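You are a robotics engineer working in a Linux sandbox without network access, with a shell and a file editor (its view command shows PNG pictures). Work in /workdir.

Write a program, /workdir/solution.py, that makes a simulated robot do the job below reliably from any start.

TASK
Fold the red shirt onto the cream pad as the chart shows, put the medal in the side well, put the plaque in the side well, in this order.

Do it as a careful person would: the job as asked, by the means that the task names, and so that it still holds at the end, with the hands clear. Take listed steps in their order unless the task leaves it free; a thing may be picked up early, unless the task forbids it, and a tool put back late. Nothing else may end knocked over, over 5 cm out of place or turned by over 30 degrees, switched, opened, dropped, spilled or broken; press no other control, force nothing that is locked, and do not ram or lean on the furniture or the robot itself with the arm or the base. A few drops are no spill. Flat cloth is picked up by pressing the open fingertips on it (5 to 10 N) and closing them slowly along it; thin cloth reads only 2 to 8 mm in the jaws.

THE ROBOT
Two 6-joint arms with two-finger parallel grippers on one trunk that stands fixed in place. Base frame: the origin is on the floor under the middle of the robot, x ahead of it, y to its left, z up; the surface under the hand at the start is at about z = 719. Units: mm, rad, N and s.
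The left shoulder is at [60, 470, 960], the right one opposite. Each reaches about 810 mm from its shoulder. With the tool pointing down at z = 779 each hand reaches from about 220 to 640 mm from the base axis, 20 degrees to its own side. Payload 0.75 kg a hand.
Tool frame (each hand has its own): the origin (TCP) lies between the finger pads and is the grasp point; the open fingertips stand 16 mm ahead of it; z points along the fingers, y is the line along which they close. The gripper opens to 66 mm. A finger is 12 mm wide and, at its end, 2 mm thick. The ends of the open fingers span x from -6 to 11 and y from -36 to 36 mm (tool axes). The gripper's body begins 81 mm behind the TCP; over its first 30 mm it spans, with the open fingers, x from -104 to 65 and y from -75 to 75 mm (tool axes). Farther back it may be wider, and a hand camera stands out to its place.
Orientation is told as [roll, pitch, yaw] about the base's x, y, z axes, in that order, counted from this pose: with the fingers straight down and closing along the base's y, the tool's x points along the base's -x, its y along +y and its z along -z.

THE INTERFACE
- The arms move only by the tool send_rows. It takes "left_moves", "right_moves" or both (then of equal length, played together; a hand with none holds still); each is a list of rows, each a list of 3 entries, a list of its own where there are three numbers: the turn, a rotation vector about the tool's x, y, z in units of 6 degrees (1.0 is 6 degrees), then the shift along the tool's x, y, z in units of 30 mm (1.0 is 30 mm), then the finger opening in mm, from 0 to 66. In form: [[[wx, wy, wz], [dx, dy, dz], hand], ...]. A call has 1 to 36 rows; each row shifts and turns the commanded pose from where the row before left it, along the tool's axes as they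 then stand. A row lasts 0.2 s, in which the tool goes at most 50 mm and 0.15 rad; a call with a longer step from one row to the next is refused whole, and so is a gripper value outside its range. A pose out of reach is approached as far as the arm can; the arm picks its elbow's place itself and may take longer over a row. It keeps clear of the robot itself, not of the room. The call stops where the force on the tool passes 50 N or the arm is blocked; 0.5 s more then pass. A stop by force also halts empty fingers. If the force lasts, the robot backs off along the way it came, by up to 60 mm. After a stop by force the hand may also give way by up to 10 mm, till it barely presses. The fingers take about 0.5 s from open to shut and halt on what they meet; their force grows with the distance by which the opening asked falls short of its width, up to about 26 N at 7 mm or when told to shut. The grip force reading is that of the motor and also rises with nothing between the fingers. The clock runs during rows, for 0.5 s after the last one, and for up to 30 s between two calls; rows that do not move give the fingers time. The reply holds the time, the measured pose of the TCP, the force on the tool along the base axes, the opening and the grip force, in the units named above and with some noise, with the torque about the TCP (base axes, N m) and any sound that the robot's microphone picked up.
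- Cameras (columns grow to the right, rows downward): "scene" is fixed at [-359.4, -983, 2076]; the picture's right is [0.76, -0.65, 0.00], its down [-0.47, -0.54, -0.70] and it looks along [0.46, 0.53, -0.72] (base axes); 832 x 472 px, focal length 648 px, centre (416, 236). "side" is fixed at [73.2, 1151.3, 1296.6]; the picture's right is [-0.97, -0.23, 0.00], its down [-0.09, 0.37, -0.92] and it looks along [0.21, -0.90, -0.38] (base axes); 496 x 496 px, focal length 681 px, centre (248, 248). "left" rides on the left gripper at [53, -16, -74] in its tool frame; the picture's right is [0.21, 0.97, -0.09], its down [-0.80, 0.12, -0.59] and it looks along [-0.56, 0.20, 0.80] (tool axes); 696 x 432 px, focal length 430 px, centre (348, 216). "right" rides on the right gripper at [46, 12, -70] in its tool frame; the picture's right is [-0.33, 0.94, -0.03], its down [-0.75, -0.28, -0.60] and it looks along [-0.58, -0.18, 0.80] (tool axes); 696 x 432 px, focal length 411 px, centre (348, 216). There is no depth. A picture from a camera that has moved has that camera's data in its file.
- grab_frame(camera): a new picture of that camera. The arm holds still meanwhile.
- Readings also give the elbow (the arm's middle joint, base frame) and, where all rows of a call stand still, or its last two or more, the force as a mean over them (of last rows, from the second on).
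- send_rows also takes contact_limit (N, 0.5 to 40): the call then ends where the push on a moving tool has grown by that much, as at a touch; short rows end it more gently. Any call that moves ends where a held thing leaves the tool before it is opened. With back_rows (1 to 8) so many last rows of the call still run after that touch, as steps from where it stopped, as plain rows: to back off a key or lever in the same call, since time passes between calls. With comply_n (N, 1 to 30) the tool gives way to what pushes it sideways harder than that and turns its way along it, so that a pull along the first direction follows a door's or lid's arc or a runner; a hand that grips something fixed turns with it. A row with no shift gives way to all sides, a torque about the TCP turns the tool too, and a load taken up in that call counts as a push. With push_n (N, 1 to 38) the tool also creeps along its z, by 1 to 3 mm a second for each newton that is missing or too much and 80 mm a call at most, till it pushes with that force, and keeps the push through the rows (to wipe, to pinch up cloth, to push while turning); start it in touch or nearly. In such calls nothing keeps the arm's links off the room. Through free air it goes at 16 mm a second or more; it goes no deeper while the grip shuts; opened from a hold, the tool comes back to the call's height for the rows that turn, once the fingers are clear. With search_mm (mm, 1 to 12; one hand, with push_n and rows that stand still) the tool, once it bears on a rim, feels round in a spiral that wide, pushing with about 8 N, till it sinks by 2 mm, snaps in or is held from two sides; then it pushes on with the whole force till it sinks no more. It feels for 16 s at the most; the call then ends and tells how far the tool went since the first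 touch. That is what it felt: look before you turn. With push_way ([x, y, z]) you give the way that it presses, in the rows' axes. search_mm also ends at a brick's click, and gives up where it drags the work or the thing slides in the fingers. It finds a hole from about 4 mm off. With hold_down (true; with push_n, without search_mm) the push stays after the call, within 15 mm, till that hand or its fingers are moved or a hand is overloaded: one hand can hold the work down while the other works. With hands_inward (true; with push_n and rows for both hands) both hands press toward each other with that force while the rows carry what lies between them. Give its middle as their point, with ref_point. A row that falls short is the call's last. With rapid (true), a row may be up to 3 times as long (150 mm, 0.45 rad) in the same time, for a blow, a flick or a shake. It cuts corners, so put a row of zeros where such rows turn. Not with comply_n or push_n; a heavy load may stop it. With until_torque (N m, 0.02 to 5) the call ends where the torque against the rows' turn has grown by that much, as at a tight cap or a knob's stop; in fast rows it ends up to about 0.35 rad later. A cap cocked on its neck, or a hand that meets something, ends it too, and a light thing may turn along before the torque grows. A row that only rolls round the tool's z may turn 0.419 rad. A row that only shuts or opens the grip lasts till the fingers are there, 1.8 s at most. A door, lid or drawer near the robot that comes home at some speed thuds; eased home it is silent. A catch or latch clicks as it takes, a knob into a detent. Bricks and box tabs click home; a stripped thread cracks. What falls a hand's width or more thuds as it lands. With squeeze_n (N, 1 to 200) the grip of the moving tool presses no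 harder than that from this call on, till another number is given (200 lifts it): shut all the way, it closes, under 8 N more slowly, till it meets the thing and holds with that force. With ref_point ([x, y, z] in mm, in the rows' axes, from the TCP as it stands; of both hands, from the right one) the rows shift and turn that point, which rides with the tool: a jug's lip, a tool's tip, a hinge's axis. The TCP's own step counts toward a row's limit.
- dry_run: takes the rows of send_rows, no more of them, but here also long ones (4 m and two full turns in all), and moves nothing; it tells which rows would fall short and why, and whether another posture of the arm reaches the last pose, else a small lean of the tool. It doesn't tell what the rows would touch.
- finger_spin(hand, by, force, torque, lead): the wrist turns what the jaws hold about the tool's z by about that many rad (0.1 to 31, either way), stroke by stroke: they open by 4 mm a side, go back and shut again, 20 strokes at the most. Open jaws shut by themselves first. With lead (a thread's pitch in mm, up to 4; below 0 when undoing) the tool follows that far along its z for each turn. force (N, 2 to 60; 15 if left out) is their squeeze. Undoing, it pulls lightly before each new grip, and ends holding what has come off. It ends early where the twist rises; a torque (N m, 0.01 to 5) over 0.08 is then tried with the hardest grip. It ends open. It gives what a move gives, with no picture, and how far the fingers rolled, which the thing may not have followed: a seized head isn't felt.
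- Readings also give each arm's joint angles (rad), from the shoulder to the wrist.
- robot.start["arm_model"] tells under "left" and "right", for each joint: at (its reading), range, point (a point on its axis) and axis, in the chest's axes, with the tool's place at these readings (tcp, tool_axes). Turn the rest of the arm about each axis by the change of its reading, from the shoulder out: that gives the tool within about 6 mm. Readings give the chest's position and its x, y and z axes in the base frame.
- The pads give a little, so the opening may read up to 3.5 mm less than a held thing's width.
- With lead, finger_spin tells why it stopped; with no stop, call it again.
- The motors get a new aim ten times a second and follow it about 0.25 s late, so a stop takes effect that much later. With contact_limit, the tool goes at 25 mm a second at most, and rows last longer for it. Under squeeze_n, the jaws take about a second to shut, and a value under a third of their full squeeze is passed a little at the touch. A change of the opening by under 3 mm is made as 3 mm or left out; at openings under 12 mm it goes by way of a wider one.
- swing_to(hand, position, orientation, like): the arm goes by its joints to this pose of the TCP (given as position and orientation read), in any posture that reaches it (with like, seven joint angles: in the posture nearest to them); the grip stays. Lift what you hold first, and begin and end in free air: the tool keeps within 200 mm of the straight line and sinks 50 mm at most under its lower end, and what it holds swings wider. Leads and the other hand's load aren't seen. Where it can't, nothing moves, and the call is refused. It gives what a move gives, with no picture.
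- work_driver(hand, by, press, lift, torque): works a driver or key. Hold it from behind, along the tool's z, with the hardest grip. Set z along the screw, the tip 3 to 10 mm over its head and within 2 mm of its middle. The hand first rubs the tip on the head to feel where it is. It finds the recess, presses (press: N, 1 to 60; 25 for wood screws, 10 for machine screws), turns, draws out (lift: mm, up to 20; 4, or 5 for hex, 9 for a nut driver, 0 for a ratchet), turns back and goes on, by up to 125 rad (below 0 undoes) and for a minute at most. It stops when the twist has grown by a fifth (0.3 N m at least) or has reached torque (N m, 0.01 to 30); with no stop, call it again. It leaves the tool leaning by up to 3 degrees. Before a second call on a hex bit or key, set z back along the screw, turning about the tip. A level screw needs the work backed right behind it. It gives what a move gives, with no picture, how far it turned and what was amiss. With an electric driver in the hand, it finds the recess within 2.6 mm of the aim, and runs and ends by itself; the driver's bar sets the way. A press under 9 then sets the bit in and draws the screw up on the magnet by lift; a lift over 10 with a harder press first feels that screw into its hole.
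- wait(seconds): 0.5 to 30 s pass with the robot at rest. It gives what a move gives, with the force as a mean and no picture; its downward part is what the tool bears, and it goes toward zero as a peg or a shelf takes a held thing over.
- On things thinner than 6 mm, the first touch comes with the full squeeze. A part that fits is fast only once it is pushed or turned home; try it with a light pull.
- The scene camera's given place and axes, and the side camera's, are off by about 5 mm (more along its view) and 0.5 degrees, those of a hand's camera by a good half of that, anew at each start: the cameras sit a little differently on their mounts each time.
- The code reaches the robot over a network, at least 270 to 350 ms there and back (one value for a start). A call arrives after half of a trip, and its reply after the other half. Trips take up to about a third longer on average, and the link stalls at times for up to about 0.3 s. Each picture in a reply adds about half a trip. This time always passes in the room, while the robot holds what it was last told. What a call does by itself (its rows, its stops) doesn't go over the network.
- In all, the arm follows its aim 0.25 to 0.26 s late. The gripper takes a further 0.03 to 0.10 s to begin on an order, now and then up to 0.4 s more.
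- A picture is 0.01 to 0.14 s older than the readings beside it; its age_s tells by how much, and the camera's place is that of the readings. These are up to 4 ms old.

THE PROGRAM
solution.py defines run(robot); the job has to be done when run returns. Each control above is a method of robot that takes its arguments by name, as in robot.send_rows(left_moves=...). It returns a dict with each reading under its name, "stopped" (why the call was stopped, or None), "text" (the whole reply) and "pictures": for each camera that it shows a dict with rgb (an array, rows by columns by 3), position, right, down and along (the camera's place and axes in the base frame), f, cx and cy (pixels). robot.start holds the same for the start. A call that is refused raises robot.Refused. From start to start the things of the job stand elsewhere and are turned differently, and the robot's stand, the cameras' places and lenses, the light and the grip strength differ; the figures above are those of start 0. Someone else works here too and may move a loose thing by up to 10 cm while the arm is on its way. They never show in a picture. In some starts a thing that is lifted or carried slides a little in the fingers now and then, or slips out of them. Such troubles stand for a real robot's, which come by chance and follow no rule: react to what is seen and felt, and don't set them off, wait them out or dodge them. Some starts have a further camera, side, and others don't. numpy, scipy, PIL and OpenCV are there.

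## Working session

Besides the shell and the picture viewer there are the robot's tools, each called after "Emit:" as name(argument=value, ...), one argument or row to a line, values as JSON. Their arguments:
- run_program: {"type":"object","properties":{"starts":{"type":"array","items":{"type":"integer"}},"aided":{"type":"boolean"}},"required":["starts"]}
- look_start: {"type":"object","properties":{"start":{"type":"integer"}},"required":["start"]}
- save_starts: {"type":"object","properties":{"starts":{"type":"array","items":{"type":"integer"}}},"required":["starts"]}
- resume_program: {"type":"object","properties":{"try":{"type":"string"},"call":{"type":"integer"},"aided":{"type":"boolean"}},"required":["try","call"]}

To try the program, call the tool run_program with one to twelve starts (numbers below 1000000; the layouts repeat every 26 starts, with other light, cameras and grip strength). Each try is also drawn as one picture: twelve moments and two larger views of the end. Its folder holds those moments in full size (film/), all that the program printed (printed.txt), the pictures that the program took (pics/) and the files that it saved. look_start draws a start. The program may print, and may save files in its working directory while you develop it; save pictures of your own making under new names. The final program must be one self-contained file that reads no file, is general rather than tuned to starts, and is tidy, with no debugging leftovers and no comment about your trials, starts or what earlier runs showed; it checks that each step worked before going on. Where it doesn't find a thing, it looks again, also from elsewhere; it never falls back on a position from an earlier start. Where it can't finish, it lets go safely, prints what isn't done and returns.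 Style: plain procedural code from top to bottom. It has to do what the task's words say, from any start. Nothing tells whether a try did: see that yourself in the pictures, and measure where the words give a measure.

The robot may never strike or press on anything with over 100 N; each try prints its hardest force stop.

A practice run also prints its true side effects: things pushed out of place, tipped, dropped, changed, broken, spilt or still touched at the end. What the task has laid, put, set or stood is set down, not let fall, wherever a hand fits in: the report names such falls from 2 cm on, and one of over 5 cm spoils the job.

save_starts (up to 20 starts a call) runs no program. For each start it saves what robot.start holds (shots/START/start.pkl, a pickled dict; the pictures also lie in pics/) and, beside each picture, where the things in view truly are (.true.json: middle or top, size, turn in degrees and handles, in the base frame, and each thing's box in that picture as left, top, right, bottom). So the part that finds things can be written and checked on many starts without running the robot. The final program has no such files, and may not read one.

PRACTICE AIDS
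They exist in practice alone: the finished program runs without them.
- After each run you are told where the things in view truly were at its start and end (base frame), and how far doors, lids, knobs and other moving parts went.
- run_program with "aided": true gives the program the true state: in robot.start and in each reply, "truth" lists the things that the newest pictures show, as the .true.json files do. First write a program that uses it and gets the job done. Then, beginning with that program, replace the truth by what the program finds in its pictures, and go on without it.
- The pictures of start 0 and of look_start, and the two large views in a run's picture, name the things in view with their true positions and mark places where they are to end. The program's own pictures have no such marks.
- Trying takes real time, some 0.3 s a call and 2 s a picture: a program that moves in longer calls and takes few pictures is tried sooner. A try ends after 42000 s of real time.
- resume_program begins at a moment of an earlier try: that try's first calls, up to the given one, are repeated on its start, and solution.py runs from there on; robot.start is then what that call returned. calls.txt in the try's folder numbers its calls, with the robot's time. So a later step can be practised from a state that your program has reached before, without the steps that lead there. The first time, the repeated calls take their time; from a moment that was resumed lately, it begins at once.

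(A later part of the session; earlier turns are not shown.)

Emit:
run_program(
  starts=[3122,3151,3180,3209,3238,3267,3296,3325,3353,3354,3386,3418],
)

```text
start 3122: the program ran to its end; ended at 550 s after 279 calls; force stops 0; side effects: none; picture: runs/066_start3122/film.png
truly, at the start (base frame, mm): red shirt middle [407.0, -23.0, 748.0], its own corners (two of the hem, then the upper outer ends) [[352.0, -31.0, 729.0], [412.0, -19.0, 728.0], [421.0, -92.0, 727.0], [397.0, 100.0, 727.0]], the middle of its top edge [461.0, -2.0, 728.0], 22% lying open; medal middle [433.0, -235.0, 735.0], turned -121.0 degrees; side well top [485.0, 293.0, 732.0], turned -101.0 degrees; plaque middle [283.0, -255.0, 734.0], turned 167.0 degrees; shadow box middle [506.0, 402.0, 742.0], turned -101.0 degrees
truly, at the end (base frame, mm): red shirt middle [511.0, 438.0, 755.0], its own corners (two of the hem, then the upper outer ends) [[614.0, 463.0, 753.0], [609.0, 409.0, 754.0], [520.0, 445.0, 749.0], [516.0, 420.0, 757.0]], the middle of its top edge [603.0, 401.0, 756.0], 27% lying open; medal middle [535.0, 283.0, 741.0], turned -101.0 degrees; side well top [485.0, 292.0, 732.0], turned -101.0 degrees; plaque middle [441.0, 300.0, 740.0], turned 79.0 degrees; shadow box middle [505.0, 401.0, 742.0], turned -101.0 degrees; pad middle [513.0, 443.0, 740.0]; spray bottle trigger middle [597.0, -748.0, 1091.0], turned to -0.0 degrees (shut 0.0, open 20.0)
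truly, parts that move: spray bottle trigger turns from 0 (shut) to 20 (open) degrees: -0 at the start, -0 to -0 on the way, -0 at the end; white frame strut turns from 0 (shut) to 38 (open) degrees: 38.4 at the start, 38.4 to 38.4 on the way, 38.4 at the end
The shirt is 200 by 187 mm, 4 mm off the middle and 0 degrees askew; it sticks out by 14 mm at most.

start 3151: the program ran to its end; ended at 544 s after 276 calls; force stops 0; side effects: none; picture: runs/066_start3151/film.png
truly, at the start (base frame, mm): red shirt middle [400.0, 58.0, 735.0], its own corners (two of the hem, then the upper outer ends) [[347.0, 41.0, 716.0], [405.0, 63.0, 715.0], [425.0, -7.0, 714.0], [370.0, 177.0, 715.0]], the middle of its top edge [450.0, 87.0, 715.0], 22% lying open; medal middle [268.0, -232.0, 723.0], turned -74.0 degrees; side well top [491.0, 334.0, 719.0], turned -103.0 degrees; plaque middle [396.0, -284.0, 722.0], turned -86.0 degrees
truly, at the end (base frame, mm): red shirt middle [521.0, 486.0, 742.0], its own corners (two of the hem, then the upper outer ends) [[635.0, 484.0, 746.0], [628.0, 406.0, 751.0], [556.0, 539.0, 742.0], [528.0, 458.0, 741.0]], the middle of its top edge [606.0, 460.0, 737.0], 30% lying open; medal middle [544.0, 323.0, 729.0], turned -14.0 degrees; side well top [491.0, 335.0, 719.0], turned -103.0 degrees; plaque middle [448.0, 347.0, 728.0], turned -102.0 degrees; shadow box middle [517.0, 442.0, 729.0], turned -103.0 degrees; pad middle [527.0, 484.0, 727.0]; spray bottle middle [477.0, -738.0, 988.0], turned -82.0 degrees
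truly, parts that move: white frame strut turns from 0 (shut) to 38 (open) degrees: 38.4 at the start, 38.4 to 38.4 on the way, 38.4 at the end
The shirt is 221 by 195 mm, 5 mm off the middle and 1 degrees askew; it sticks out by 8 mm at most.

start 3180: the program ran to its end; ended at 562 s after 281 calls; force stops 0; side effects: none; picture: runs/066_start3180/film.png
truly, at the start (base frame, mm): red shirt middle [399.0, -20.0, 746.0], its own corners (two of the hem, then the upper outer ends) [[344.0, -24.0, 727.0], [405.0, -16.0, 726.0], [408.0, -90.0, 726.0], [400.0, 103.0, 726.0]], the middle of its top edge [455.0, -4.0, 726.0], 22% lying open; medal middle [324.0, -254.0, 735.0], turned -107.0 degrees; side well top [395.0, 351.0, 730.0], turned -89.0 degrees; plaque middle [437.0, -257.0, 733.0], turned -157.0 degrees; shadow box middle [392.0, 461.0, 740.0], turned -89.0 degrees; pad middle [391.0, 504.0, 738.0]
truly, at the end (base frame, mm): red shirt middle [379.0, 499.0, 754.0], its own corners (two of the hem, then the upper outer ends) [[499.0, 523.0, 755.0], [507.0, 473.0, 759.0], [352.0, 530.0, 752.0], [389.0, 435.0, 756.0]], the middle of its top edge [463.0, 485.0, 752.0], 26% lying open; medal middle [444.0, 364.0, 741.0], turned -178.0 degrees; side well top [393.0, 352.0, 730.0], turned -89.0 degrees; plaque middle [346.0, 352.0, 739.0], turned 91.0 degrees; shadow box middle [391.0, 462.0, 740.0], turned -89.0 degrees; pad middle [390.0, 505.0, 738.0]
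truly, parts that move: spray bottle trigger turns from 0 (shut) to 20 (open) degrees: -0 at the start, -0 to -0 on the way, -0 at the end; white frame strut turns from 0 (shut) to 38 (open) degrees: 38.4 at the start, 38.4 to 38.4 on the way, 38.4 at the end
The shirt is 228 by 165 mm, 8 mm off the middle and 2 degrees askew; it sticks out by 6 mm at most.
Carrying the medal: a move was stopped in row 20 (right hand): the held thing left the tool; the commanded pose is now the measured one
Carrying the plaque: a move was stopped in row 17 (right hand): the held thing left the tool; the commanded pose is now the measured one

start 3209: the program ran to its end; ended at 531 s after 262 calls; force stops 0; side effects: none; picture: runs/066_start3209/film.png
truly, at the start (base frame, mm): red shirt middle [326.0, -104.0, 743.0], its own corners (two of the hem, then the upper outer ends) [[280.0, -134.0, 724.0], [329.0, -97.0, 723.0], [368.0, -160.0, 722.0], [266.0, 3.0, 723.0]], the middle of its top edge [366.0, -62.0, 723.0], 22% lying open; medal middle [304.0, -270.0, 731.0], turned -99.0 degrees; side well top [435.0, 284.0, 727.0], turned -97.0 degrees; plaque middle [424.0, -330.0, 729.0], turned 145.0 degrees; folding chart middle [841.0, -276.0, 854.0], turned -100.0 degrees; shadow box middle [448.0, 393.0, 737.0], turned -97.0 degrees
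truly, at the end (base frame, mm): red shirt middle [452.0, 437.0, 750.0], its own corners (two of the hem, then the upper outer ends) [[565.0, 463.0, 756.0], [560.0, 402.0, 756.0], [436.0, 426.0, 745.0], [462.0, 405.0, 753.0]], the middle of its top edge [543.0, 416.0, 753.0], 26% lying open; medal middle [489.0, 276.0, 737.0], turned -7.0 degrees; side well top [435.0, 284.0, 727.0], turned -97.0 degrees; plaque middle [391.0, 290.0, 735.0], turned 83.0 degrees; pad middle [453.0, 437.0, 735.0]; shadow box middle [448.0, 393.0, 737.0], turned -97.0 degrees; spray bottle trigger middle [570.0, -791.0, 1086.0], turned to -0.0 degrees (shut 0.0, open 20.0)
truly, parts that move: spray bottle trigger turns from 0 (shut) to 20 (open) degrees: -0 at the start, -0 to -0 on the way, -0 at the end; white frame strut turns from 0 (shut) to 38 (open) degrees: 38.4 at the start, 38.4 to 38.4 on the way, 38.4 at the end
The shirt is 211 by 178 mm, 4 mm off the middle and 0 degrees askew; it sticks out by 5 mm at most.

start 3238: the program ran to its end; ended at 535 s after 266 calls; force stops 0; side effects: none; picture: runs/066_start3238/film.png
truly, at the start (base frame, mm): red shirt middle [363.0, -75.0, 742.0], its own corners (two of the hem, then the upper outer ends) [[312.0, -96.0, 723.0], [368.0, -70.0, 722.0], [393.0, -139.0, 721.0], [325.0, 42.0, 721.0]], the middle of its top edge [411.0, -43.0, 722.0], 22% lying open; medal middle [281.0, -328.0, 729.0], turned -106.0 degrees; side well top [342.0, 272.0, 726.0], turned -87.0 degrees; plaque middle [407.0, -362.0, 728.0], turned -106.0 degrees; shadow box middle [337.0, 382.0, 736.0], turned -87.0 degrees; spray bottle trigger middle [537.0, -803.0, 1085.0], turned to -0.0 degrees (shut 0.0, open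 20.0); pad middle [335.0, 425.0, 734.0]; spray bottle middle [573.0, -799.0, 995.0], turned 7.0 degrees
truly, at the end (base frame, mm): red shirt middle [331.0, 432.0, 750.0], its own corners (two of the hem, then the upper outer ends) [[439.0, 479.0, 749.0], [449.0, 416.0, 759.0], [326.0, 414.0, 743.0], [358.0, 410.0, 755.0]], the middle of its top edge [419.0, 441.0, 758.0], 29% lying open; medal middle [390.0, 277.0, 735.0], turned -89.0 degrees; side well top [341.0, 274.0, 726.0], turned -88.0 degrees; plaque middle [292.0, 274.0, 734.0], turned -88.0 degrees; pad middle [334.0, 427.0, 734.0]; shadow box middle [336.0, 384.0, 736.0], turned -88.0 degrees; large picture frame middle [638.0, 419.0, 727.0], turned 92.0 degrees; grey frame glass middle [638.0, 419.0, 726.0], turned 92.0 degrees; spotted backing board middle [638.0, 419.0, 724.0], turned 92.0 degrees; spray bottle trigger middle [537.0, -803.0, 1085.0], turned to -0.0 degrees (shut 0.0, open 20.0); spray bottle middle [573.0, -799.0, 995.0], turned 7.0 degrees
truly, parts that move: spray bottle trigger turns from 0 (shut) to 20 (open) degrees: -0 at the start, -0 to -0 on the way, -0 at the end; white frame strut turns from 0 (shut) to 38 (open) degrees: 38.4 at the start, 38.4 to 38.4 on the way, 38.4 at the end
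The shirt is 219 by 194 mm, 9 mm off the middle and 5 degrees askew; it sticks out by 9 mm at most.

start 3267: the program ran to its end; ended at 533 s after 266 calls; force stops 0; side effects: none; picture: runs/066_start3267/film.png
truly, at the start (base frame, mm): red shirt middle [491.0, 34.0, 747.0], its own corners (two of the hem, then the upper outer ends) [[458.0, -11.0, 728.0], [492.0, 41.0, 727.0], [550.0, -4.0, 726.0], [397.0, 113.0, 727.0]], the middle of its top edge [514.0, 87.0, 727.0], 22% lying open; medal middle [444.0, -271.0, 736.0], turned -47.0 degrees; side well top [402.0, 383.0, 731.0], turned -73.0 degrees; plaque middle [649.0, -212.0, 734.0], turned 84.0 degrees
truly, at the end (base frame, mm): red shirt middle [350.0, 530.0, 756.0], its own corners (two of the hem, then the upper outer ends) [[452.0, 552.0, 760.0], [474.0, 531.0, 763.0], [346.0, 611.0, 751.0], [397.0, 483.0, 761.0]], the middle of its top edge [439.0, 537.0, 763.0], 25% lying open; medal middle [448.0, 397.0, 742.0], turned 16.0 degrees; side well top [402.0, 383.0, 731.0], turned -73.0 degrees; plaque middle [353.0, 369.0, 740.0], turned 107.0 degrees; shadow box middle [370.0, 489.0, 741.0], turned -73.0 degrees; pad middle [358.0, 530.0, 739.0]
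truly, parts that move: spray bottle trigger turns from 0 (shut) to 20 (open) degrees: -0 at the start, -0 to -0 on the way, -0 at the end; white frame strut turns from 0 (shut) to 38 (open) degrees: 38.4 at the start, 38.4 to 38.4 on the way, 38.4 at the end
The shirt is 213 by 168 mm, 5 mm off the middle and 0 degrees askew; it sticks out by 9 mm at most.

start 3296: the program ran to its end; ended at 536 s after 280 calls; force stops 0; side effects: none; picture: runs/066_start3296/film.png
truly, at the start (base frame, mm): red shirt middle [392.0, -164.0, 735.0], its own corners (two of the hem, then the upper outer ends) [[336.0, -162.0, 716.0], [398.0, -161.0, 715.0], [392.0, -234.0, 714.0], [406.0, -42.0, 715.0]], the middle of its top edge [449.0, -155.0, 715.0], 22% lying open; medal middle [351.0, -366.0, 722.0], turned -94.0 degrees; side well top [519.0, 235.0, 719.0], turned -101.0 degrees; plaque middle [482.0, -394.0, 721.0], turned 78.0 degrees; spray bottle trigger middle [499.0, -798.0, 1078.0], turned to -0.0 degrees (shut 0.0, open 20.0); spray bottle middle [525.0, -824.0, 988.0], turned -44.0 degrees
truly, at the end (base frame, mm): red shirt middle [541.0, 387.0, 742.0], its own corners (two of the hem, then the upper outer ends) [[670.0, 420.0, 742.0], [641.0, 368.0, 741.0], [555.0, 384.0, 740.0], [512.0, 312.0, 746.0]], the middle of its top edge [636.0, 377.0, 742.0], 27% lying open; medal middle [572.0, 229.0, 728.0], turned -11.0 degrees; side well top [518.0, 236.0, 719.0], turned -101.0 degrees; plaque middle [473.0, 245.0, 727.0], turned 79.0 degrees; pad middle [547.0, 387.0, 727.0]; shadow box middle [539.0, 345.0, 729.0], turned -101.0 degrees; spray bottle trigger middle [499.0, -798.0, 1078.0], turned to -0.0 degrees (shut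 0.0, open 20.0)
truly, parts that move: spray bottle trigger turns from 0 (shut) to 20 (open) degrees: -0 at the start, -0 to -0 on the way, -0 at the end
The shirt is 215 by 181 mm, 2 mm off the middle and 2 degrees askew; it sticks out by 14 mm at most.
Carrying the plaque: a move was stopped in row 7 (left hand): the held thing left the tool; the commanded pose is now the measured one

start 3325: the program ran to its end; ended at 531 s after 255 calls; force stops 0; side effects: none; picture: runs/066_start3325/film.png
truly, at the start (base frame, mm): red shirt middle [425.0, -92.0, 740.0], its own corners (two of the hem, then the upper outer ends) [[373.0, -113.0, 721.0], [429.0, -87.0, 720.0], [454.0, -156.0, 720.0], [387.0, 25.0, 720.0]], the middle of its top edge [472.0, -60.0, 720.0], 22% lying open; medal middle [405.0, -309.0, 728.0], turned -74.0 degrees; side well top [394.0, 248.0, 725.0], turned -77.0 degrees; plaque middle [514.0, -296.0, 727.0], turned -66.0 degrees; shadow box middle [370.0, 356.0, 735.0], turned -77.0 degrees; pad middle [360.0, 398.0, 733.0]
truly, at the end (base frame, mm): red shirt middle [354.0, 402.0, 747.0], its own corners (two of the hem, then the upper outer ends) [[447.0, 482.0, 751.0], [467.0, 420.0, 749.0], [352.0, 464.0, 746.0], [373.0, 371.0, 750.0]], the middle of its top edge [446.0, 424.0, 745.0], 26% lying open; medal middle [440.0, 261.0, 734.0], turned 13.0 degrees; side well top [394.0, 248.0, 725.0], turned -77.0 degrees; plaque middle [347.0, 238.0, 733.0], turned -77.0 degrees; pad middle [360.0, 398.0, 733.0]; shadow box middle [370.0, 356.0, 735.0], turned -77.0 degrees; large picture frame middle [631.0, 515.0, 726.0], turned 102.0 degrees; grey frame glass middle [631.0, 515.0, 725.0], turned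 102.0 degrees; spotted backing board middle [631.0, 515.0, 723.0], turned 102.0 degrees
truly, parts that move: white frame strut turns from 0 (shut) to 38 (open) degrees: 38.4 at the start, 38.4 to 38.4 on the way, 38.4 at the end
The shirt is 210 by 179 mm, 7 mm off the middle and 4 degrees askew; it sticks out by 6 mm at most.

start 3353: the program ran to its end; ended at 541 s after 261 calls; force stops 0; side effects: none; picture: runs/066_start3353/film.png
truly, at the start (base frame, mm): red shirt middle [360.0, -56.0, 742.0], its own corners (two of the hem, then the upper outer ends) [[312.0, -83.0, 723.0], [364.0, -50.0, 721.0], [398.0, -115.0, 721.0], [308.0, 55.0, 721.0]], the middle of its top edge [403.0, -17.0, 722.0], 22% lying open; medal middle [331.0, -306.0, 730.0], turned -104.0 degrees; side well top [437.0, 274.0, 726.0], turned -108.0 degrees; plaque middle [408.0, -311.0, 729.0], turned 161.0 degrees; shadow box middle [471.0, 379.0, 736.0], turned -108.0 degrees; pad middle [484.0, 420.0, 734.0]
truly, at the end (base frame, mm): red shirt middle [485.0, 414.0, 749.0], its own corners (two of the hem, then the upper outer ends) [[596.0, 424.0, 747.0], [585.0, 378.0, 754.0], [486.0, 432.0, 743.0], [474.0, 378.0, 750.0]], the middle of its top edge [574.0, 367.0, 752.0], 26% lying open; medal middle [485.0, 257.0, 736.0], turned -17.0 degrees; side well top [434.0, 275.0, 726.0], turned -108.0 degrees; plaque middle [394.0, 290.0, 735.0], turned 71.0 degrees; pad middle [482.0, 420.0, 734.0]; shadow box middle [469.0, 380.0, 736.0], turned -108.0 degrees; spray bottle trigger middle [558.0, -786.0, 1085.0], turned to -0.0 degrees (shut 0.0, open 20.0)
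truly, parts that move: spray bottle trigger turns from 0 (shut) to 20 (open) degrees: -0 at the start, -0 to -0 on the way, -0 at the end; white frame strut turns from 0 (shut) to 38 (open) degrees: 38.4 at the start, 38.4 to 38.4 on the way, 38.4 at the end
The shirt is 204 by 177 mm, 10 mm off the middle and 2 degrees askew; it sticks out by 13 mm at most.

start 3354: the program ran to its end; ended at 497 s after 253 calls; force stops 0; side effects: none; picture: runs/066_start3354/film.png
truly, at the start (base frame, mm): red shirt middle [338.0, -97.0, 741.0], its own corners (two of the hem, then the upper outer ends) [[286.0, -117.0, 722.0], [342.0, -92.0, 721.0], [366.0, -161.0, 720.0], [302.0, 21.0, 721.0]], the middle of its top edge [386.0, -65.0, 721.0], 22% lying open; medal middle [260.0, -348.0, 728.0], turned -116.0 degrees; side well top [426.0, 289.0, 725.0], turned -94.0 degrees; plaque middle [420.0, -305.0, 728.0], turned 114.0 degrees; folding chart middle [847.0, -248.0, 852.0], turned -98.0 degrees
truly, at the end (base frame, mm): red shirt middle [431.0, 441.0, 748.0], its own corners (two of the hem, then the upper outer ends) [[544.0, 469.0, 748.0], [540.0, 418.0, 754.0], [400.0, 449.0, 744.0], [434.0, 417.0, 750.0]], the middle of its top edge [527.0, 435.0, 746.0], 26% lying open; medal middle [481.0, 278.0, 734.0], turned -4.0 degrees; side well top [426.0, 288.0, 725.0], turned -94.0 degrees; plaque middle [382.0, 290.0, 734.0], turned 86.0 degrees; pad middle [437.0, 441.0, 733.0]; shadow box middle [434.0, 398.0, 735.0], turned -94.0 degrees; spray bottle middle [517.0, -772.0, 994.0], turned -54.0 degrees
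truly, parts that move: white frame strut turns from 0 (shut) to 38 (open) degrees: 38.4 at the start, 38.4 to 38.4 on the way, 38.4 at the end
The shirt is 206 by 171 mm, 1 mm off the middle and 1 degrees askew; it sticks out by 8 mm at most.

start 3386: the program ran to its end; ended at 413 s after 230 calls; force stops 0; side effects: none; picture: runs/066_start3386/film.png
truly, at the start (base frame, mm): red shirt middle [445.0, 117.0, 748.0], its own corners (two of the hem, then the upper outer ends) [[394.0, 96.0, 729.0], [450.0, 122.0, 728.0], [475.0, 53.0, 727.0], [407.0, 234.0, 727.0]], the middle of its top edge [493.0, 150.0, 728.0], 22% lying open; medal middle [609.0, -136.0, 736.0], turned -73.0 degrees; side well top [348.0, 410.0, 732.0], turned -85.0 degrees; plaque middle [501.0, -168.0, 734.0], turned 25.0 degrees; shadow box middle [339.0, 520.0, 742.0], turned -85.0 degrees
truly, at the end (base frame, mm): red shirt middle [433.0, 135.0, 742.0], its own corners (two of the hem, then the upper outer ends) [[565.0, 214.0, 738.0], [536.0, 178.0, 739.0], [508.0, 213.0, 749.0], [396.0, 80.0, 743.0]], the middle of its top edge [472.0, 67.0, 766.0], 25% lying open; medal middle [432.0, -342.0, 736.0], turned 106.0 degrees; side well top [348.0, 410.0, 732.0], turned -85.0 degrees; plaque middle [538.0, -316.0, 734.0], turned -76.0 degrees; shadow box middle [339.0, 520.0, 742.0], turned -85.0 degrees; pad middle [336.0, 563.0, 740.0]; photo block middle [414.0, 245.0, 398.0], turned 14.0 degrees
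truly, parts that move: white frame strut turns from 0 (shut) to 38 (open) degrees: 38.4 at the start, 38.4 to 38.4 on the way, 38.4 at the end
Stopped because a move fell short. Not done: folding the shirt onto the pad, putting the medal in the well, putting the plaque in the well.
The hands may not be clear: a move fell short.

start 3418: the program ran to its end; ended at 701 s after 352 calls; force stops 0; side effects: shadow box was pushed out of place; shadow pad was pushed out of place; picture: runs/066_start3418/film.png
truly, at the start (base frame, mm): red shirt middle [414.0, 35.0, 749.0], its own corners (two of the hem, then the upper outer ends) [[363.0, 13.0, 730.0], [419.0, 41.0, 729.0], [446.0, -28.0, 729.0], [373.0, 151.0, 729.0]], the middle of its top edge [461.0, 69.0, 729.0], 22% lying open; medal middle [425.0, -251.0, 736.0], turned -93.0 degrees; side well top [476.0, 341.0, 734.0], turned -100.0 degrees; plaque middle [254.0, -218.0, 736.0], turned -84.0 degrees; shadow box middle [495.0, 449.0, 744.0], turned -100.0 degrees; pad middle [502.0, 492.0, 742.0]
truly, at the end (base frame, mm): red shirt middle [557.0, 526.0, 758.0], its own corners (two of the hem, then the upper outer ends) [[658.0, 555.0, 755.0], [657.0, 507.0, 759.0], [542.0, 548.0, 753.0], [578.0, 488.0, 758.0]], the middle of its top edge [664.0, 521.0, 758.0], 25% lying open; medal middle [617.0, 371.0, 742.0], turned 2.0 degrees; side well top [567.0, 371.0, 734.0], turned -90.0 degrees; plaque middle [422.0, 296.0, 736.0], turned -102.0 degrees; spray bottle middle [504.0, -678.0, 1002.0], turned -57.0 degrees; shadow box middle [567.0, 482.0, 744.0], turned -90.0 degrees; pad middle [567.0, 525.0, 742.0]
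truly, parts that move: white frame strut turns from 0 (shut) to 38 (open) degrees: 38.4 at the start, 38.4 to 38.4 on the way, 38.4 at the end
The shirt is 210 by 171 mm, 7 mm off the middle and 3 degrees askew; it sticks out by 14 mm at most.
Carrying the plaque: a move was stopped in row 18 (left hand): the held thing left the tool; the commanded pose is now the measured one
Stopped because the plaque could not be put in the well. Not done: putting the plaque in the well.
```

View /workdir/runs/066_start3386/film.png

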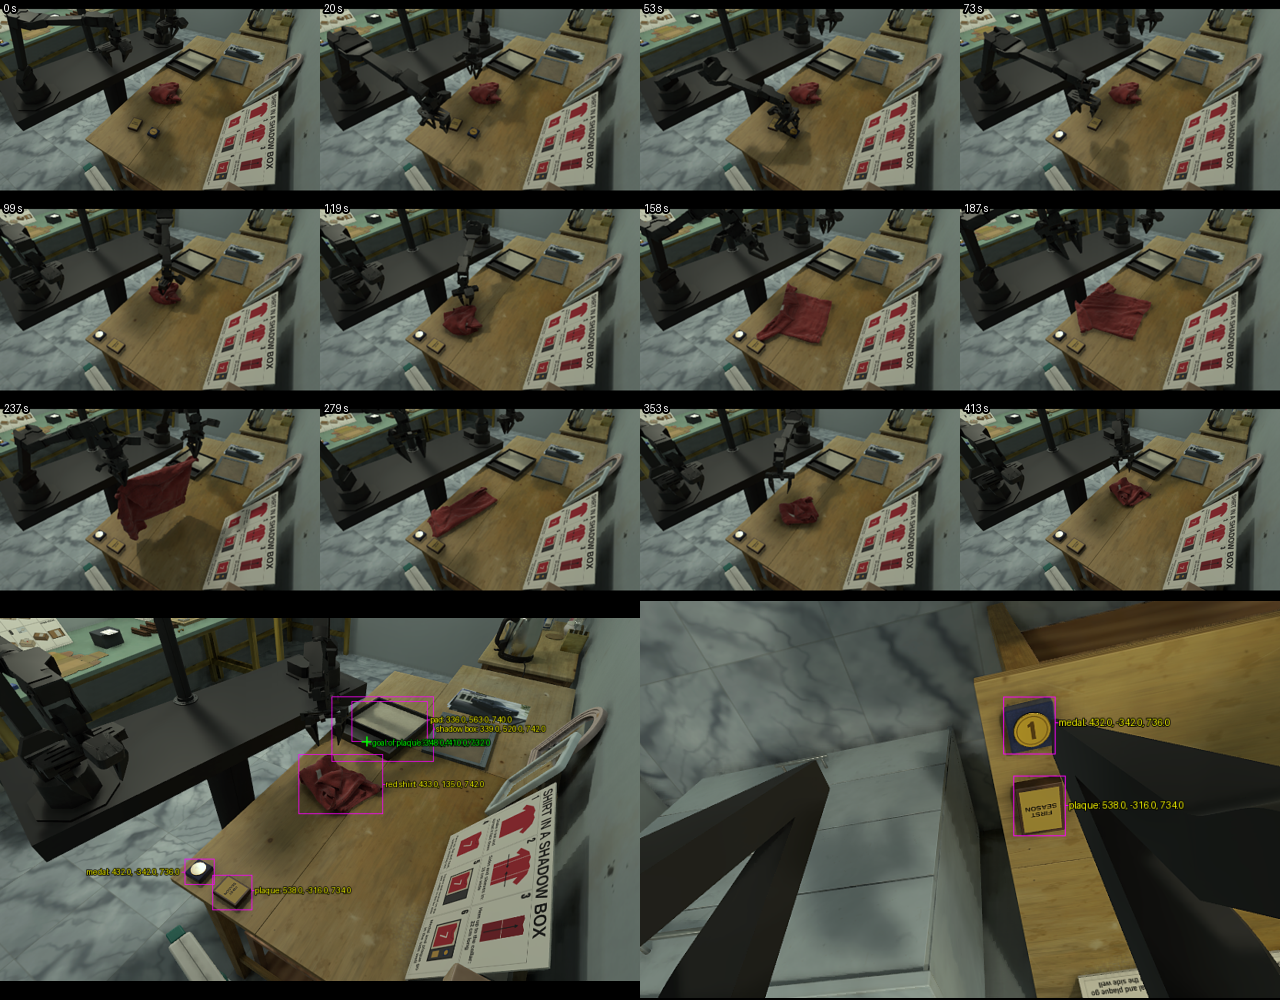

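View /workdir/runs/066_start3418/film.png

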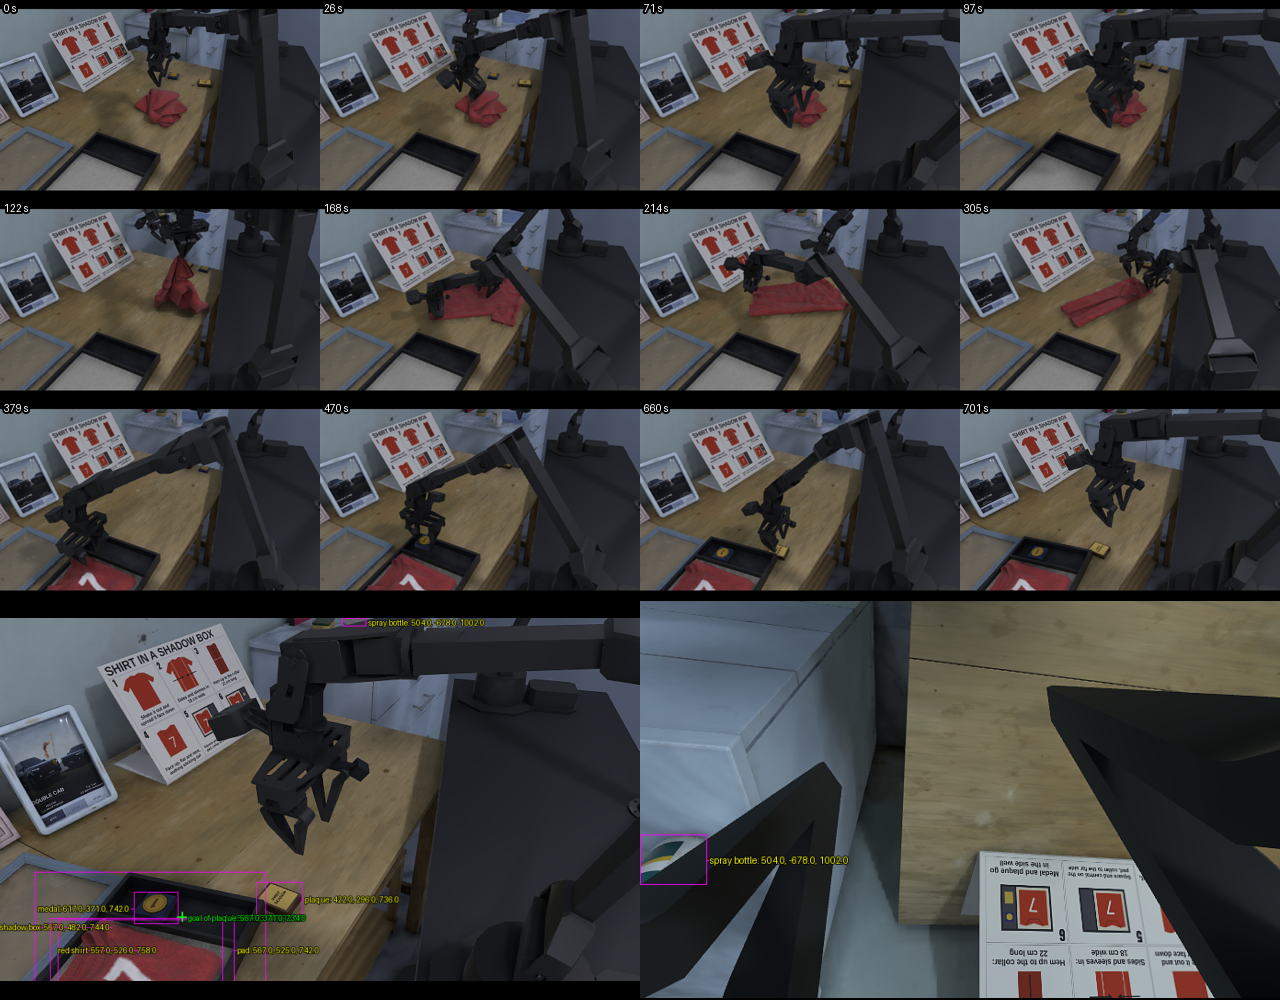

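```bash
cd /workdir && cat src/e_blocks.py; tail -22 runs/066_start3386/calls.txt | cut -c1-420
```

```text
# ---------------------------------------------------------------- the medal and the plaque

GRIP_HEIGHT = 6.0   # of the fingertips over a block's underside
SQUEEZE = 6.0       # in N; the blocks are light


def table_edge(y):
    """The x of the table's near edge."""
    table = WORLD['table']
    return table[0] - (y - table[1]) * np.tan(table[2])


def box_edge(x):
    """The y of the box's right side."""
    corner = out_of(WORLD['pad'], BOX[0])
    return corner[1] + (x - corner[0]) * np.tan(WORLD['pad'][2])


def seek_block(name):
    """Look for a block where it was last, and then all over the table."""
    places = [WORLD[name][:2]] if name in WORLD else []
    places += list(out_of(WORLD['table'], [[140, 210], [260, 210], [100, 100], [300, 90], [120, 380], [300, 400], [150, 600]]))
    for xy in places:
        frame = find_block(look('left' if xy[1] > -60 else 'right', xy, 430), name, xy, 150)
        if frame is not None:
            WORLD[name] = frame
            return frame
    raise Trouble(f'the {name} is not seen')


def block_poses(hand, name, frame, goal):
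    """Poses to take a block and to set it down level at the goal frame, as upright as both places allow, or None."""
    turns = np.arange(0, 6, QUARTER if name == 'medal' else np.pi)
    for tilt in sorted(np.arange(-0.8, 0.81, 0.05), key=abs):
        options = []
        for turn, end_turn in itertools.product(turns, (QUARTER, -QUARTER) if name == 'medal' else turns):
            poses = [(over(place, GRIP_HEIGHT), tool_axes(place[2] + more, tilt, place[2] + more), 66.0)
                     for place, more in ((frame, turn), (goal, end_turn))]
            if all(feasible(hand, pose) for pose in poses):
                options.append((sum(inverse(hand, pose)[5] ** 2 for pose in poses), poses))
        if options:
            return min(options, key=lambda option: option[0])[1]
    return None


def draw_near(hand, name):
    """Slide a block that no level grip reaches to where the arm works best."""
    xy = np.maximum(WORLD[name][:2], [DECK[0] + 11, -np.inf])
    places = out_of(WORLD['table'], grid((70, 70), (400, 700), 10)).reshape(-1, 2)
    places = places[(places[:, 0] > 290) & (reach(hand, places) < 570) & (places[:, 1] < box_edge(places[:, 0]) - 90)]
    goal = places[np.linalg.norm(places - xy, axis=1).argmin()]
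    shove(hand, xy, goal, bearing(hand, xy) if xy[0] > DECK[0] + 100 else 0.0, 0.0, 17.0, 24.0)
    WORLD[name] = np.r_[goal, WORLD[name][2]]


def carry_block(hand, name, goal):
    """Try once to take a block and set it down at the goal frame. It is carried low, so that it cannot fall far."""
    poses = block_poses(hand, name, WORLD[name], goal)
    if poses is None:
        return draw_near(hand, name)
    grip = poses[0]
    swing({hand: hover(hand, grip, 110), other(hand): rest(other(hand))})
    frame = find_block(photograph(hand), name, WORLD[name], 25)
    if frame is None or abs(wrap(frame[2] - WORLD[name][2], QUARTER)) > 0.3:
        return
    WORLD[name], poses = frame, block_poses(hand, name, frame, goal)
    if poses is None:
        return draw_near(hand, name)
    take, put = poses
    take, put = raised(take, WELL_FLOOR * in_well(frame)), raised(put, WELL_FLOOR * in_well(goal), 0.0)
    if np.linalg.norm(rotvec(take[1].T @ grip[1])) > 0.5:
        swing({hand: raised(take, 95)})
    move({hand: raised(take, 55)}, {hand: raised(take, 35)})
    trim([hand])
    held = 66.0
    try:
        move({hand: take}, step=20)
        move({hand: raised(take, 0, 0.0)}, squeeze_n=SQUEEZE)
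        held = width(hand)
        if held > 40:
            ends = [inverse(hand, pose) for pose in (take, put)]
            shares = np.linspace(0, 1, 4 + int(max(np.linalg.norm(put[0] - take[0]) / 25, abs(ends[1] - ends[0]).max() / 0.2)))
            points = [take[0] + (put[0] - take[0]) * share for share in shares]
            lifts = np.interp(depth(BOX, into(WORLD['pad'], points)), [-125, -75], [14, RIM + 10])
            move(*[{hand: (over(point, GRIP_HEIGHT + lift), pose_at(hand, ends[0] + (ends[1] - ends[0]) * share)[1], 0.0)}
                   for point, lift, share in zip(points, lifts, shares)])
            trim([hand])
            move({hand: raised(put, -2)}, step=12)
    except Trouble as trouble:
        print(f'Carrying the {name}: {trouble}')
    WORLD[name] = np.r_[true_pose(hand)[0][:2], goal[2]]
    opening = min(held + 8, 66.0) if in_well(WORLD[name]) else 66.0
    try:
        move({hand: raised(aim(hand), 0, opening)})
    except Trouble:
        move({hand: raised(aim(hand), 4, opening)})
    move({hand: raised(aim(hand), 100)}, squeeze_n=200)


def park_blocks():
    """Set the medal and the plaque at the end of the table, to make room for the shirt."""
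    table = WORLD['table']
    first = max(55, (270 - out_of(table, [0, 52])[0]) / np.cos(table[2]))
    for k, name in enumerate(FACES):
        goal = np.r_[out_of(table, [first + 105 * k, 52]), table[2] + QUARTER * (name == 'medal')]
        for _ in range(6):
            if into(table, seek_block(name))[1] < 85:
                break
            carry_block('right', name, goal)


def in_well(xy):
    return bool(np.all(abs(into(WORLD['pad'], xy) - [0, WELL_Y]) < [100, 20]))


def put_in_well(name, along):
    """Bring a block into the left hand's reach, and then into the well."""
    for _ in range(8):
        frame = seek_block(name)
        if in_well(frame):
            return
        if reach('left', frame) > 650:
            goal = np.array([max(table_edge(0) + 65, 300), 0, 0])
            carry_block('right', name, goal)
        else:
            see_box()
            carry_block('left', name, np.r_[out_of(WORLD['pad'], [along, WELL_Y]), WORLD['pad'][2]])
    raise Trouble(f'the {name} could not be put in the well')
209 389.5 s send_rows
210 390.6 s send_rows
211 391.6 s send_rows
212 392.7 s send_rows
213 393.8 s send_rows
214 394.9 s send_rows
215 395.9 s send_rows
216 397.0 s send_rows
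217 398.1 s send_rows
218 399.1 s send_rows
219 400.2 s send_rows
220 401.3 s send_rows
221 402.4 s send_rows
222 403.5 s send_rows
223 404.5 s send_rows
224 405.6 s send_rows
225 406.7 s send_rows
226 407.8 s send_rows
227 408.8 s send_rows
228 410.0 s send_rows
229 412.3 s send_rows
230 413.3 s send_rows
```

```bash
cd /workdir && cat dev/raw.py; ls runs/066_start3386 runs/066_start3386/film; ls runs/066_start3386/pics | grep png | tr '\n' ' '; echo; sed -n 150,210p runs/066_start3386/calls.txt | tr '\n' ';'; echo; ls runs/066_start3418/pics | grep png | tr '\n' ' '; echo; sed -n 235,352p runs/066_start3418/calls.txt | awk '{printf "%s %s %s; ", $1,$2,substr($4,1,1)}'
```

```text
# overview pictures of a clean run, laid out from above with the uncorrected camera data
import glob,sys,json,cv2,numpy as np
ims=[]; S=int(sys.argv[3]); C=int(sys.argv[2])
for f in sorted(glob.glob('/workdir/runs/'+sys.argv[1]+'/pics/*t.png')):
    c=json.load(open(f[:-3]+'json')); p=np.array(c['position']); A=np.array([c['right'],c['down'],c['along']])
    if int(f.split('/')[-1][:3])<70 or p[2]<1050: continue
    ray=A.T@[0,-.12,1]; g=p+ray*(735-p[2])/ray[2]
    X,Y=np.meshgrid(np.linspace(300,-300,S),np.linspace(300,-300,S),indexing='ij'); P=(np.dstack([X+g[0],Y+g[1],0*X+735])-p)@A.T
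    im=cv2.remap(cv2.imread(f),(P[...,:2]/P[...,2:]*c['f']+[c['cx'],c['cy']]).astype(np.float32),None,cv2.INTER_LINEAR)
    if (im[...,2]>1.7*im[...,1].astype(float)+5).mean()<.05: continue
    cv2.putText(im,f.split('/')[-1][:5],(3,15),0,.5,(255,255,0),2); ims.append(im)
ims=eval('ims['+(sys.argv[4] if len(sys.argv)>4 else ':')+']')
while len(ims)%C: ims.append(ims[0]*0)
cv2.imwrite('/workdir/tmp/m.png',np.vstack([np.hstack(ims[i:i+C]) for i in range(0,len(ims),C)]))
runs/066_start3386:
calls.txt
film
film.png
pics
printed.txt
solution.py

runs/066_start3386/film:
00_0s.png
01_20s.png
02_53s.png
03_73s.png
04_99s.png
05_119s.png
06_158s.png
07_187s.png
08_237s.png
09_279s.png
10_353s.png
11_413s.png
000_left.png 000_right.png 000_scene.png 000_side.png 002_left.png 003_right.png 006_left.png 007_right.png 010_left.png 011_right.png 013_left.png 014_right.png 017_left.png 018_right.png 020_left.png 022_right.png 024_left.png 025_right.png 028_right.png 031_right.png 042_right.png 045_right.png 048_right.png 059_right.png 062_left.png 071_right.png 073_right.png 077_left.png 085_right.png 087_right.png 098_right.png 101_right.png 116_right.png 119_right.png 121_left.png 123_right.png 125_right.png 128_left.png 130_left.png 131_right.png 140_right.png 142_right.png 145_right.png 147_left.png 148_right.png 157_right.png 160_right.png 162_left.png 163_right.png 175_right.png 177_right.png 185_right.png 188_left.png 190_right.png 192_left.png 193_right.png 200_left.png 205_right.png 207_left.png 209_left.png 211_left.png 213_right.png 217_left.png 
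150 286.4 s send_rows;151 289.3 s send_rows;152 290.8 s send_rows;153 293.9 s send_rows;154 294.3 s grab_frame;155 297.6 s send_rows;156 297.9 s grab_frame;157 301.4 s send_rows;158 301.7 s grab_frame;159 305.0 s send_rows;160 305.4 s grab_frame;161 305.9 s grab_frame;162 308.0 s send_rows;163 309.2 s send_rows;164 315.7 s send_rows;165 318.7 s send_rows;166 320.6 s send_rows;167 320.9 s grab_frame;168 323.0 s send_rows;169 330.2 s send_rows;170 332.7 s send_rows;171 333.0 s grab_frame;172 336.3 s send_rows;173 336.7 s grab_frame;174 339.9 s send_rows;175 340.3 s grab_frame;176 342.1 s send_rows;177 342.5 s grab_frame;178 346.2 s send_rows;179 346.5 s grab_frame;180 349.6 s send_rows;181 352.6 s send_rows;182 353.0 s grab_frame;183 354.8 s send_rows;184 356.1 s send_rows;185 362.3 s send_rows;186 364.6 s send_rows;187 365.7 s send_rows;188 366.7 s send_rows;189 367.8 s send_rows;190 368.9 s send_rows;191 369.9 s send_rows;192 371.0 s send_rows;193 372.1 s send_rows;194 373.2 s send_rows;195 374.2 s send_rows;196 375.3 s send_rows;197 376.4 s send_rows;198 377.5 s send_rows;199 378.5 s send_rows;200 379.6 s send_rows;201 380.7 s send_rows;202 382.0 s send_rows;203 383.0 s send_rows;204 384.1 s send_rows;205 385.2 s send_rows;206 386.4 s send_rows;207 387.4 s send_rows;208 388.5 s send_rows;209 389.5 s send_rows;210 390.6 s send_rows;
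000_left.png 000_right.png 000_scene.png 000_side.png 002_left.png 003_right.png 006_left.png 007_right.png 010_left.png 011_right.png 013_left.png 014_right.png 017_left.png 018_right.png 020_left.png 021_right.png 024_left.png 025_right.png 028_right.png 030_right.png 033_right.png 044_right.png 047_right.png 050_right.png 061_right.png 064_left.png 073_right.png 077_left.png 085_right.png 087_right.png 099_right.png 101_right.png 118_right.png 120_right.png 122_left.png 124_right.png 127_right.png 129_left.png 131_left.png 132_right.png 142_right.png 144_right.png 146_right.png 148_left.png 150_right.png 159_right.png 161_right.png 164_left.png 166_left.png 167_right.png 175_right.png 177_right.png 185_right.png 187_right.png 190_left.png 191_right.png 198_left.png 203_right.png 210_right.png 213_left.png 215_left.png 217_right.png 220_left.png 229_left.png 231_left.png 239_left.png 241_left.png 243_right.png 245_right.png 255_left.png 257_left.png 259_left.png 261_left.png 269_left.png 271_left.png 273_left.png 275_left.png 285_left.png 287_right.png 289_right.png 299_left.png 301_left.png 303_left.png 305_left.png 314_left.png 316_left.png 318_left.png 320_left.png 322_left.png 324_left.png 332_left.png 334_left.png 336_left.png 338_left.png 346_left.png 348_left.png 350_left.png 352_left.png 359_left.png 361_left.png 364_left.png 366_left.png 373_left.png 375_left.png 377_left.png 379_left.png 387_left.png 389_left.png 391_left.png 393_left.png 
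235 462.6 s; 236 463.9 s; 237 465.7 s; 238 469.9 s; 239 471.6 s; 240 473.5 s; 241 474.9 s; 242 476.9 s; 243 477.2 g; 244 481.5 s; 245 481.8 g; 246 486.8 s; 247 487.1 g; 248 489.3 s; 249 490.5 s; 250 492.7 s; 251 497.6 s; 252 498.8 s; 253 499.8 s; 254 501.2 s; 255 504.1 s; 256 504.4 g; 257 509.3 s; 258 509.7 g; 259 513.1 s; 260 513.4 g; 261 517.5 s; 262 517.8 g; 263 519.8 s; 264 521.0 s; 265 523.2 s; 266 528.7 s; 267 530.0 s; 268 531.4 s; 269 533.6 s; 270 533.9 g; 271 538.1 s; 272 538.4 g; 273 542.0 s; 274 542.3 g; 275 544.7 s; 276 545.0 g; 277 546.6 s; 278 546.9 g; 279 550.8 s; 280 551.1 g; 281 553.1 s; 282 554.4 s; 283 560.7 s; 284 561.9 s; 285 563.3 s; 286 565.9 s; 287 566.2 g; 288 570.2 s; 289 570.5 g; 290 573.7 s; 291 574.0 g; 292 578.0 s; 293 578.3 g; 294 580.3 s; 295 581.5 s; 296 587.4 s; 297 588.6 s; 298 590.0 s; 299 592.3 s; 300 592.6 g; 301 596.5 s; 302 596.8 g; 303 600.2 s; 304 600.6 g; 305 604.4 s; 306 604.7 g; 307 606.6 s; 308 607.8 s; 309 613.6 s; 310 614.9 s; 311 616.3 s; 312 618.6 s; 313 618.9 g; 314 623.0 s; 315 623.3 g; 316 626.9 s; 317 627.2 g; 318 631.2 s; 319 631.5 g; 320 633.5 s; 321 634.7 s; 322 640.5 s; 323 641.7 s; 324 643.1 s; 325 645.6 s; 326 645.9 g; 327 649.8 s; 328 650.1 g; 329 653.7 s; 330 654.0 g; 331 658.0 s; 332 658.3 g; 333 660.2 s; 334 661.4 s; 335 667.2 s; 336 668.5 s; 337 669.9 s; 338 672.5 s; 339 672.9 g; 340 677.0 s; 341 677.3 g; 342 680.8 s; 343 681.1 g; 344 684.8 s; 345 685.2 g; 346 687.0 s; 347 688.3 s; 348 694.6 s; 349 695.9 s; 350 697.3 s; 351 698.3 s; 352 700.4 s; 
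```

```bash
cd /workdir && python - <<'E'
import cv2,numpy as np
r='runs/066_start3386/pics/'
fs='175_right 185_right 188_left 190_right 192_left 193_right 200_left 205_right 207_left 213_right 217_left 209_left'.split()
ims=[]
for f in fs:
    im=cv2.imread(r+f+'.png'); im=(255*np.clip(im/np.percentile(im,99),0,1)**.8).astype(np.uint8); im=cv2.resize(im,(464,288),interpolation=cv2.INTER_AREA); cv2.putText(im,f,(3,15),0,.5,(255,255,0),2); ims.append(im)
cv2.imwrite('tmp/m.png',np.vstack([np.hstack(ims[i:i+3]) for i in range(0,12,3)]))
r='runs/066_start3418/pics/'
fs='299_left 305_left 314_left 316_left 320_left 322_left 324_left 332_left 338_left 346_left 366_left 393_left'.split()
ims=[]
for f in fs:
    im=cv2.imread(r+f+'.png'); im=(255*np.clip(im/np.percentile(im,99),0,1)**.8).astype(np.uint8); im=cv2.resize(im,(464,288),interpolation=cv2.INTER_AREA); cv2.putText(im,f,(3,15),0,.5,(255,255,0),2); ims.append(im)
cv2.imwrite('tmp/m2.png',np.vstack([np.hstack(ims[i:i+3]) for i in range(0,12,3)]))
E
```

```text
(no output)
```

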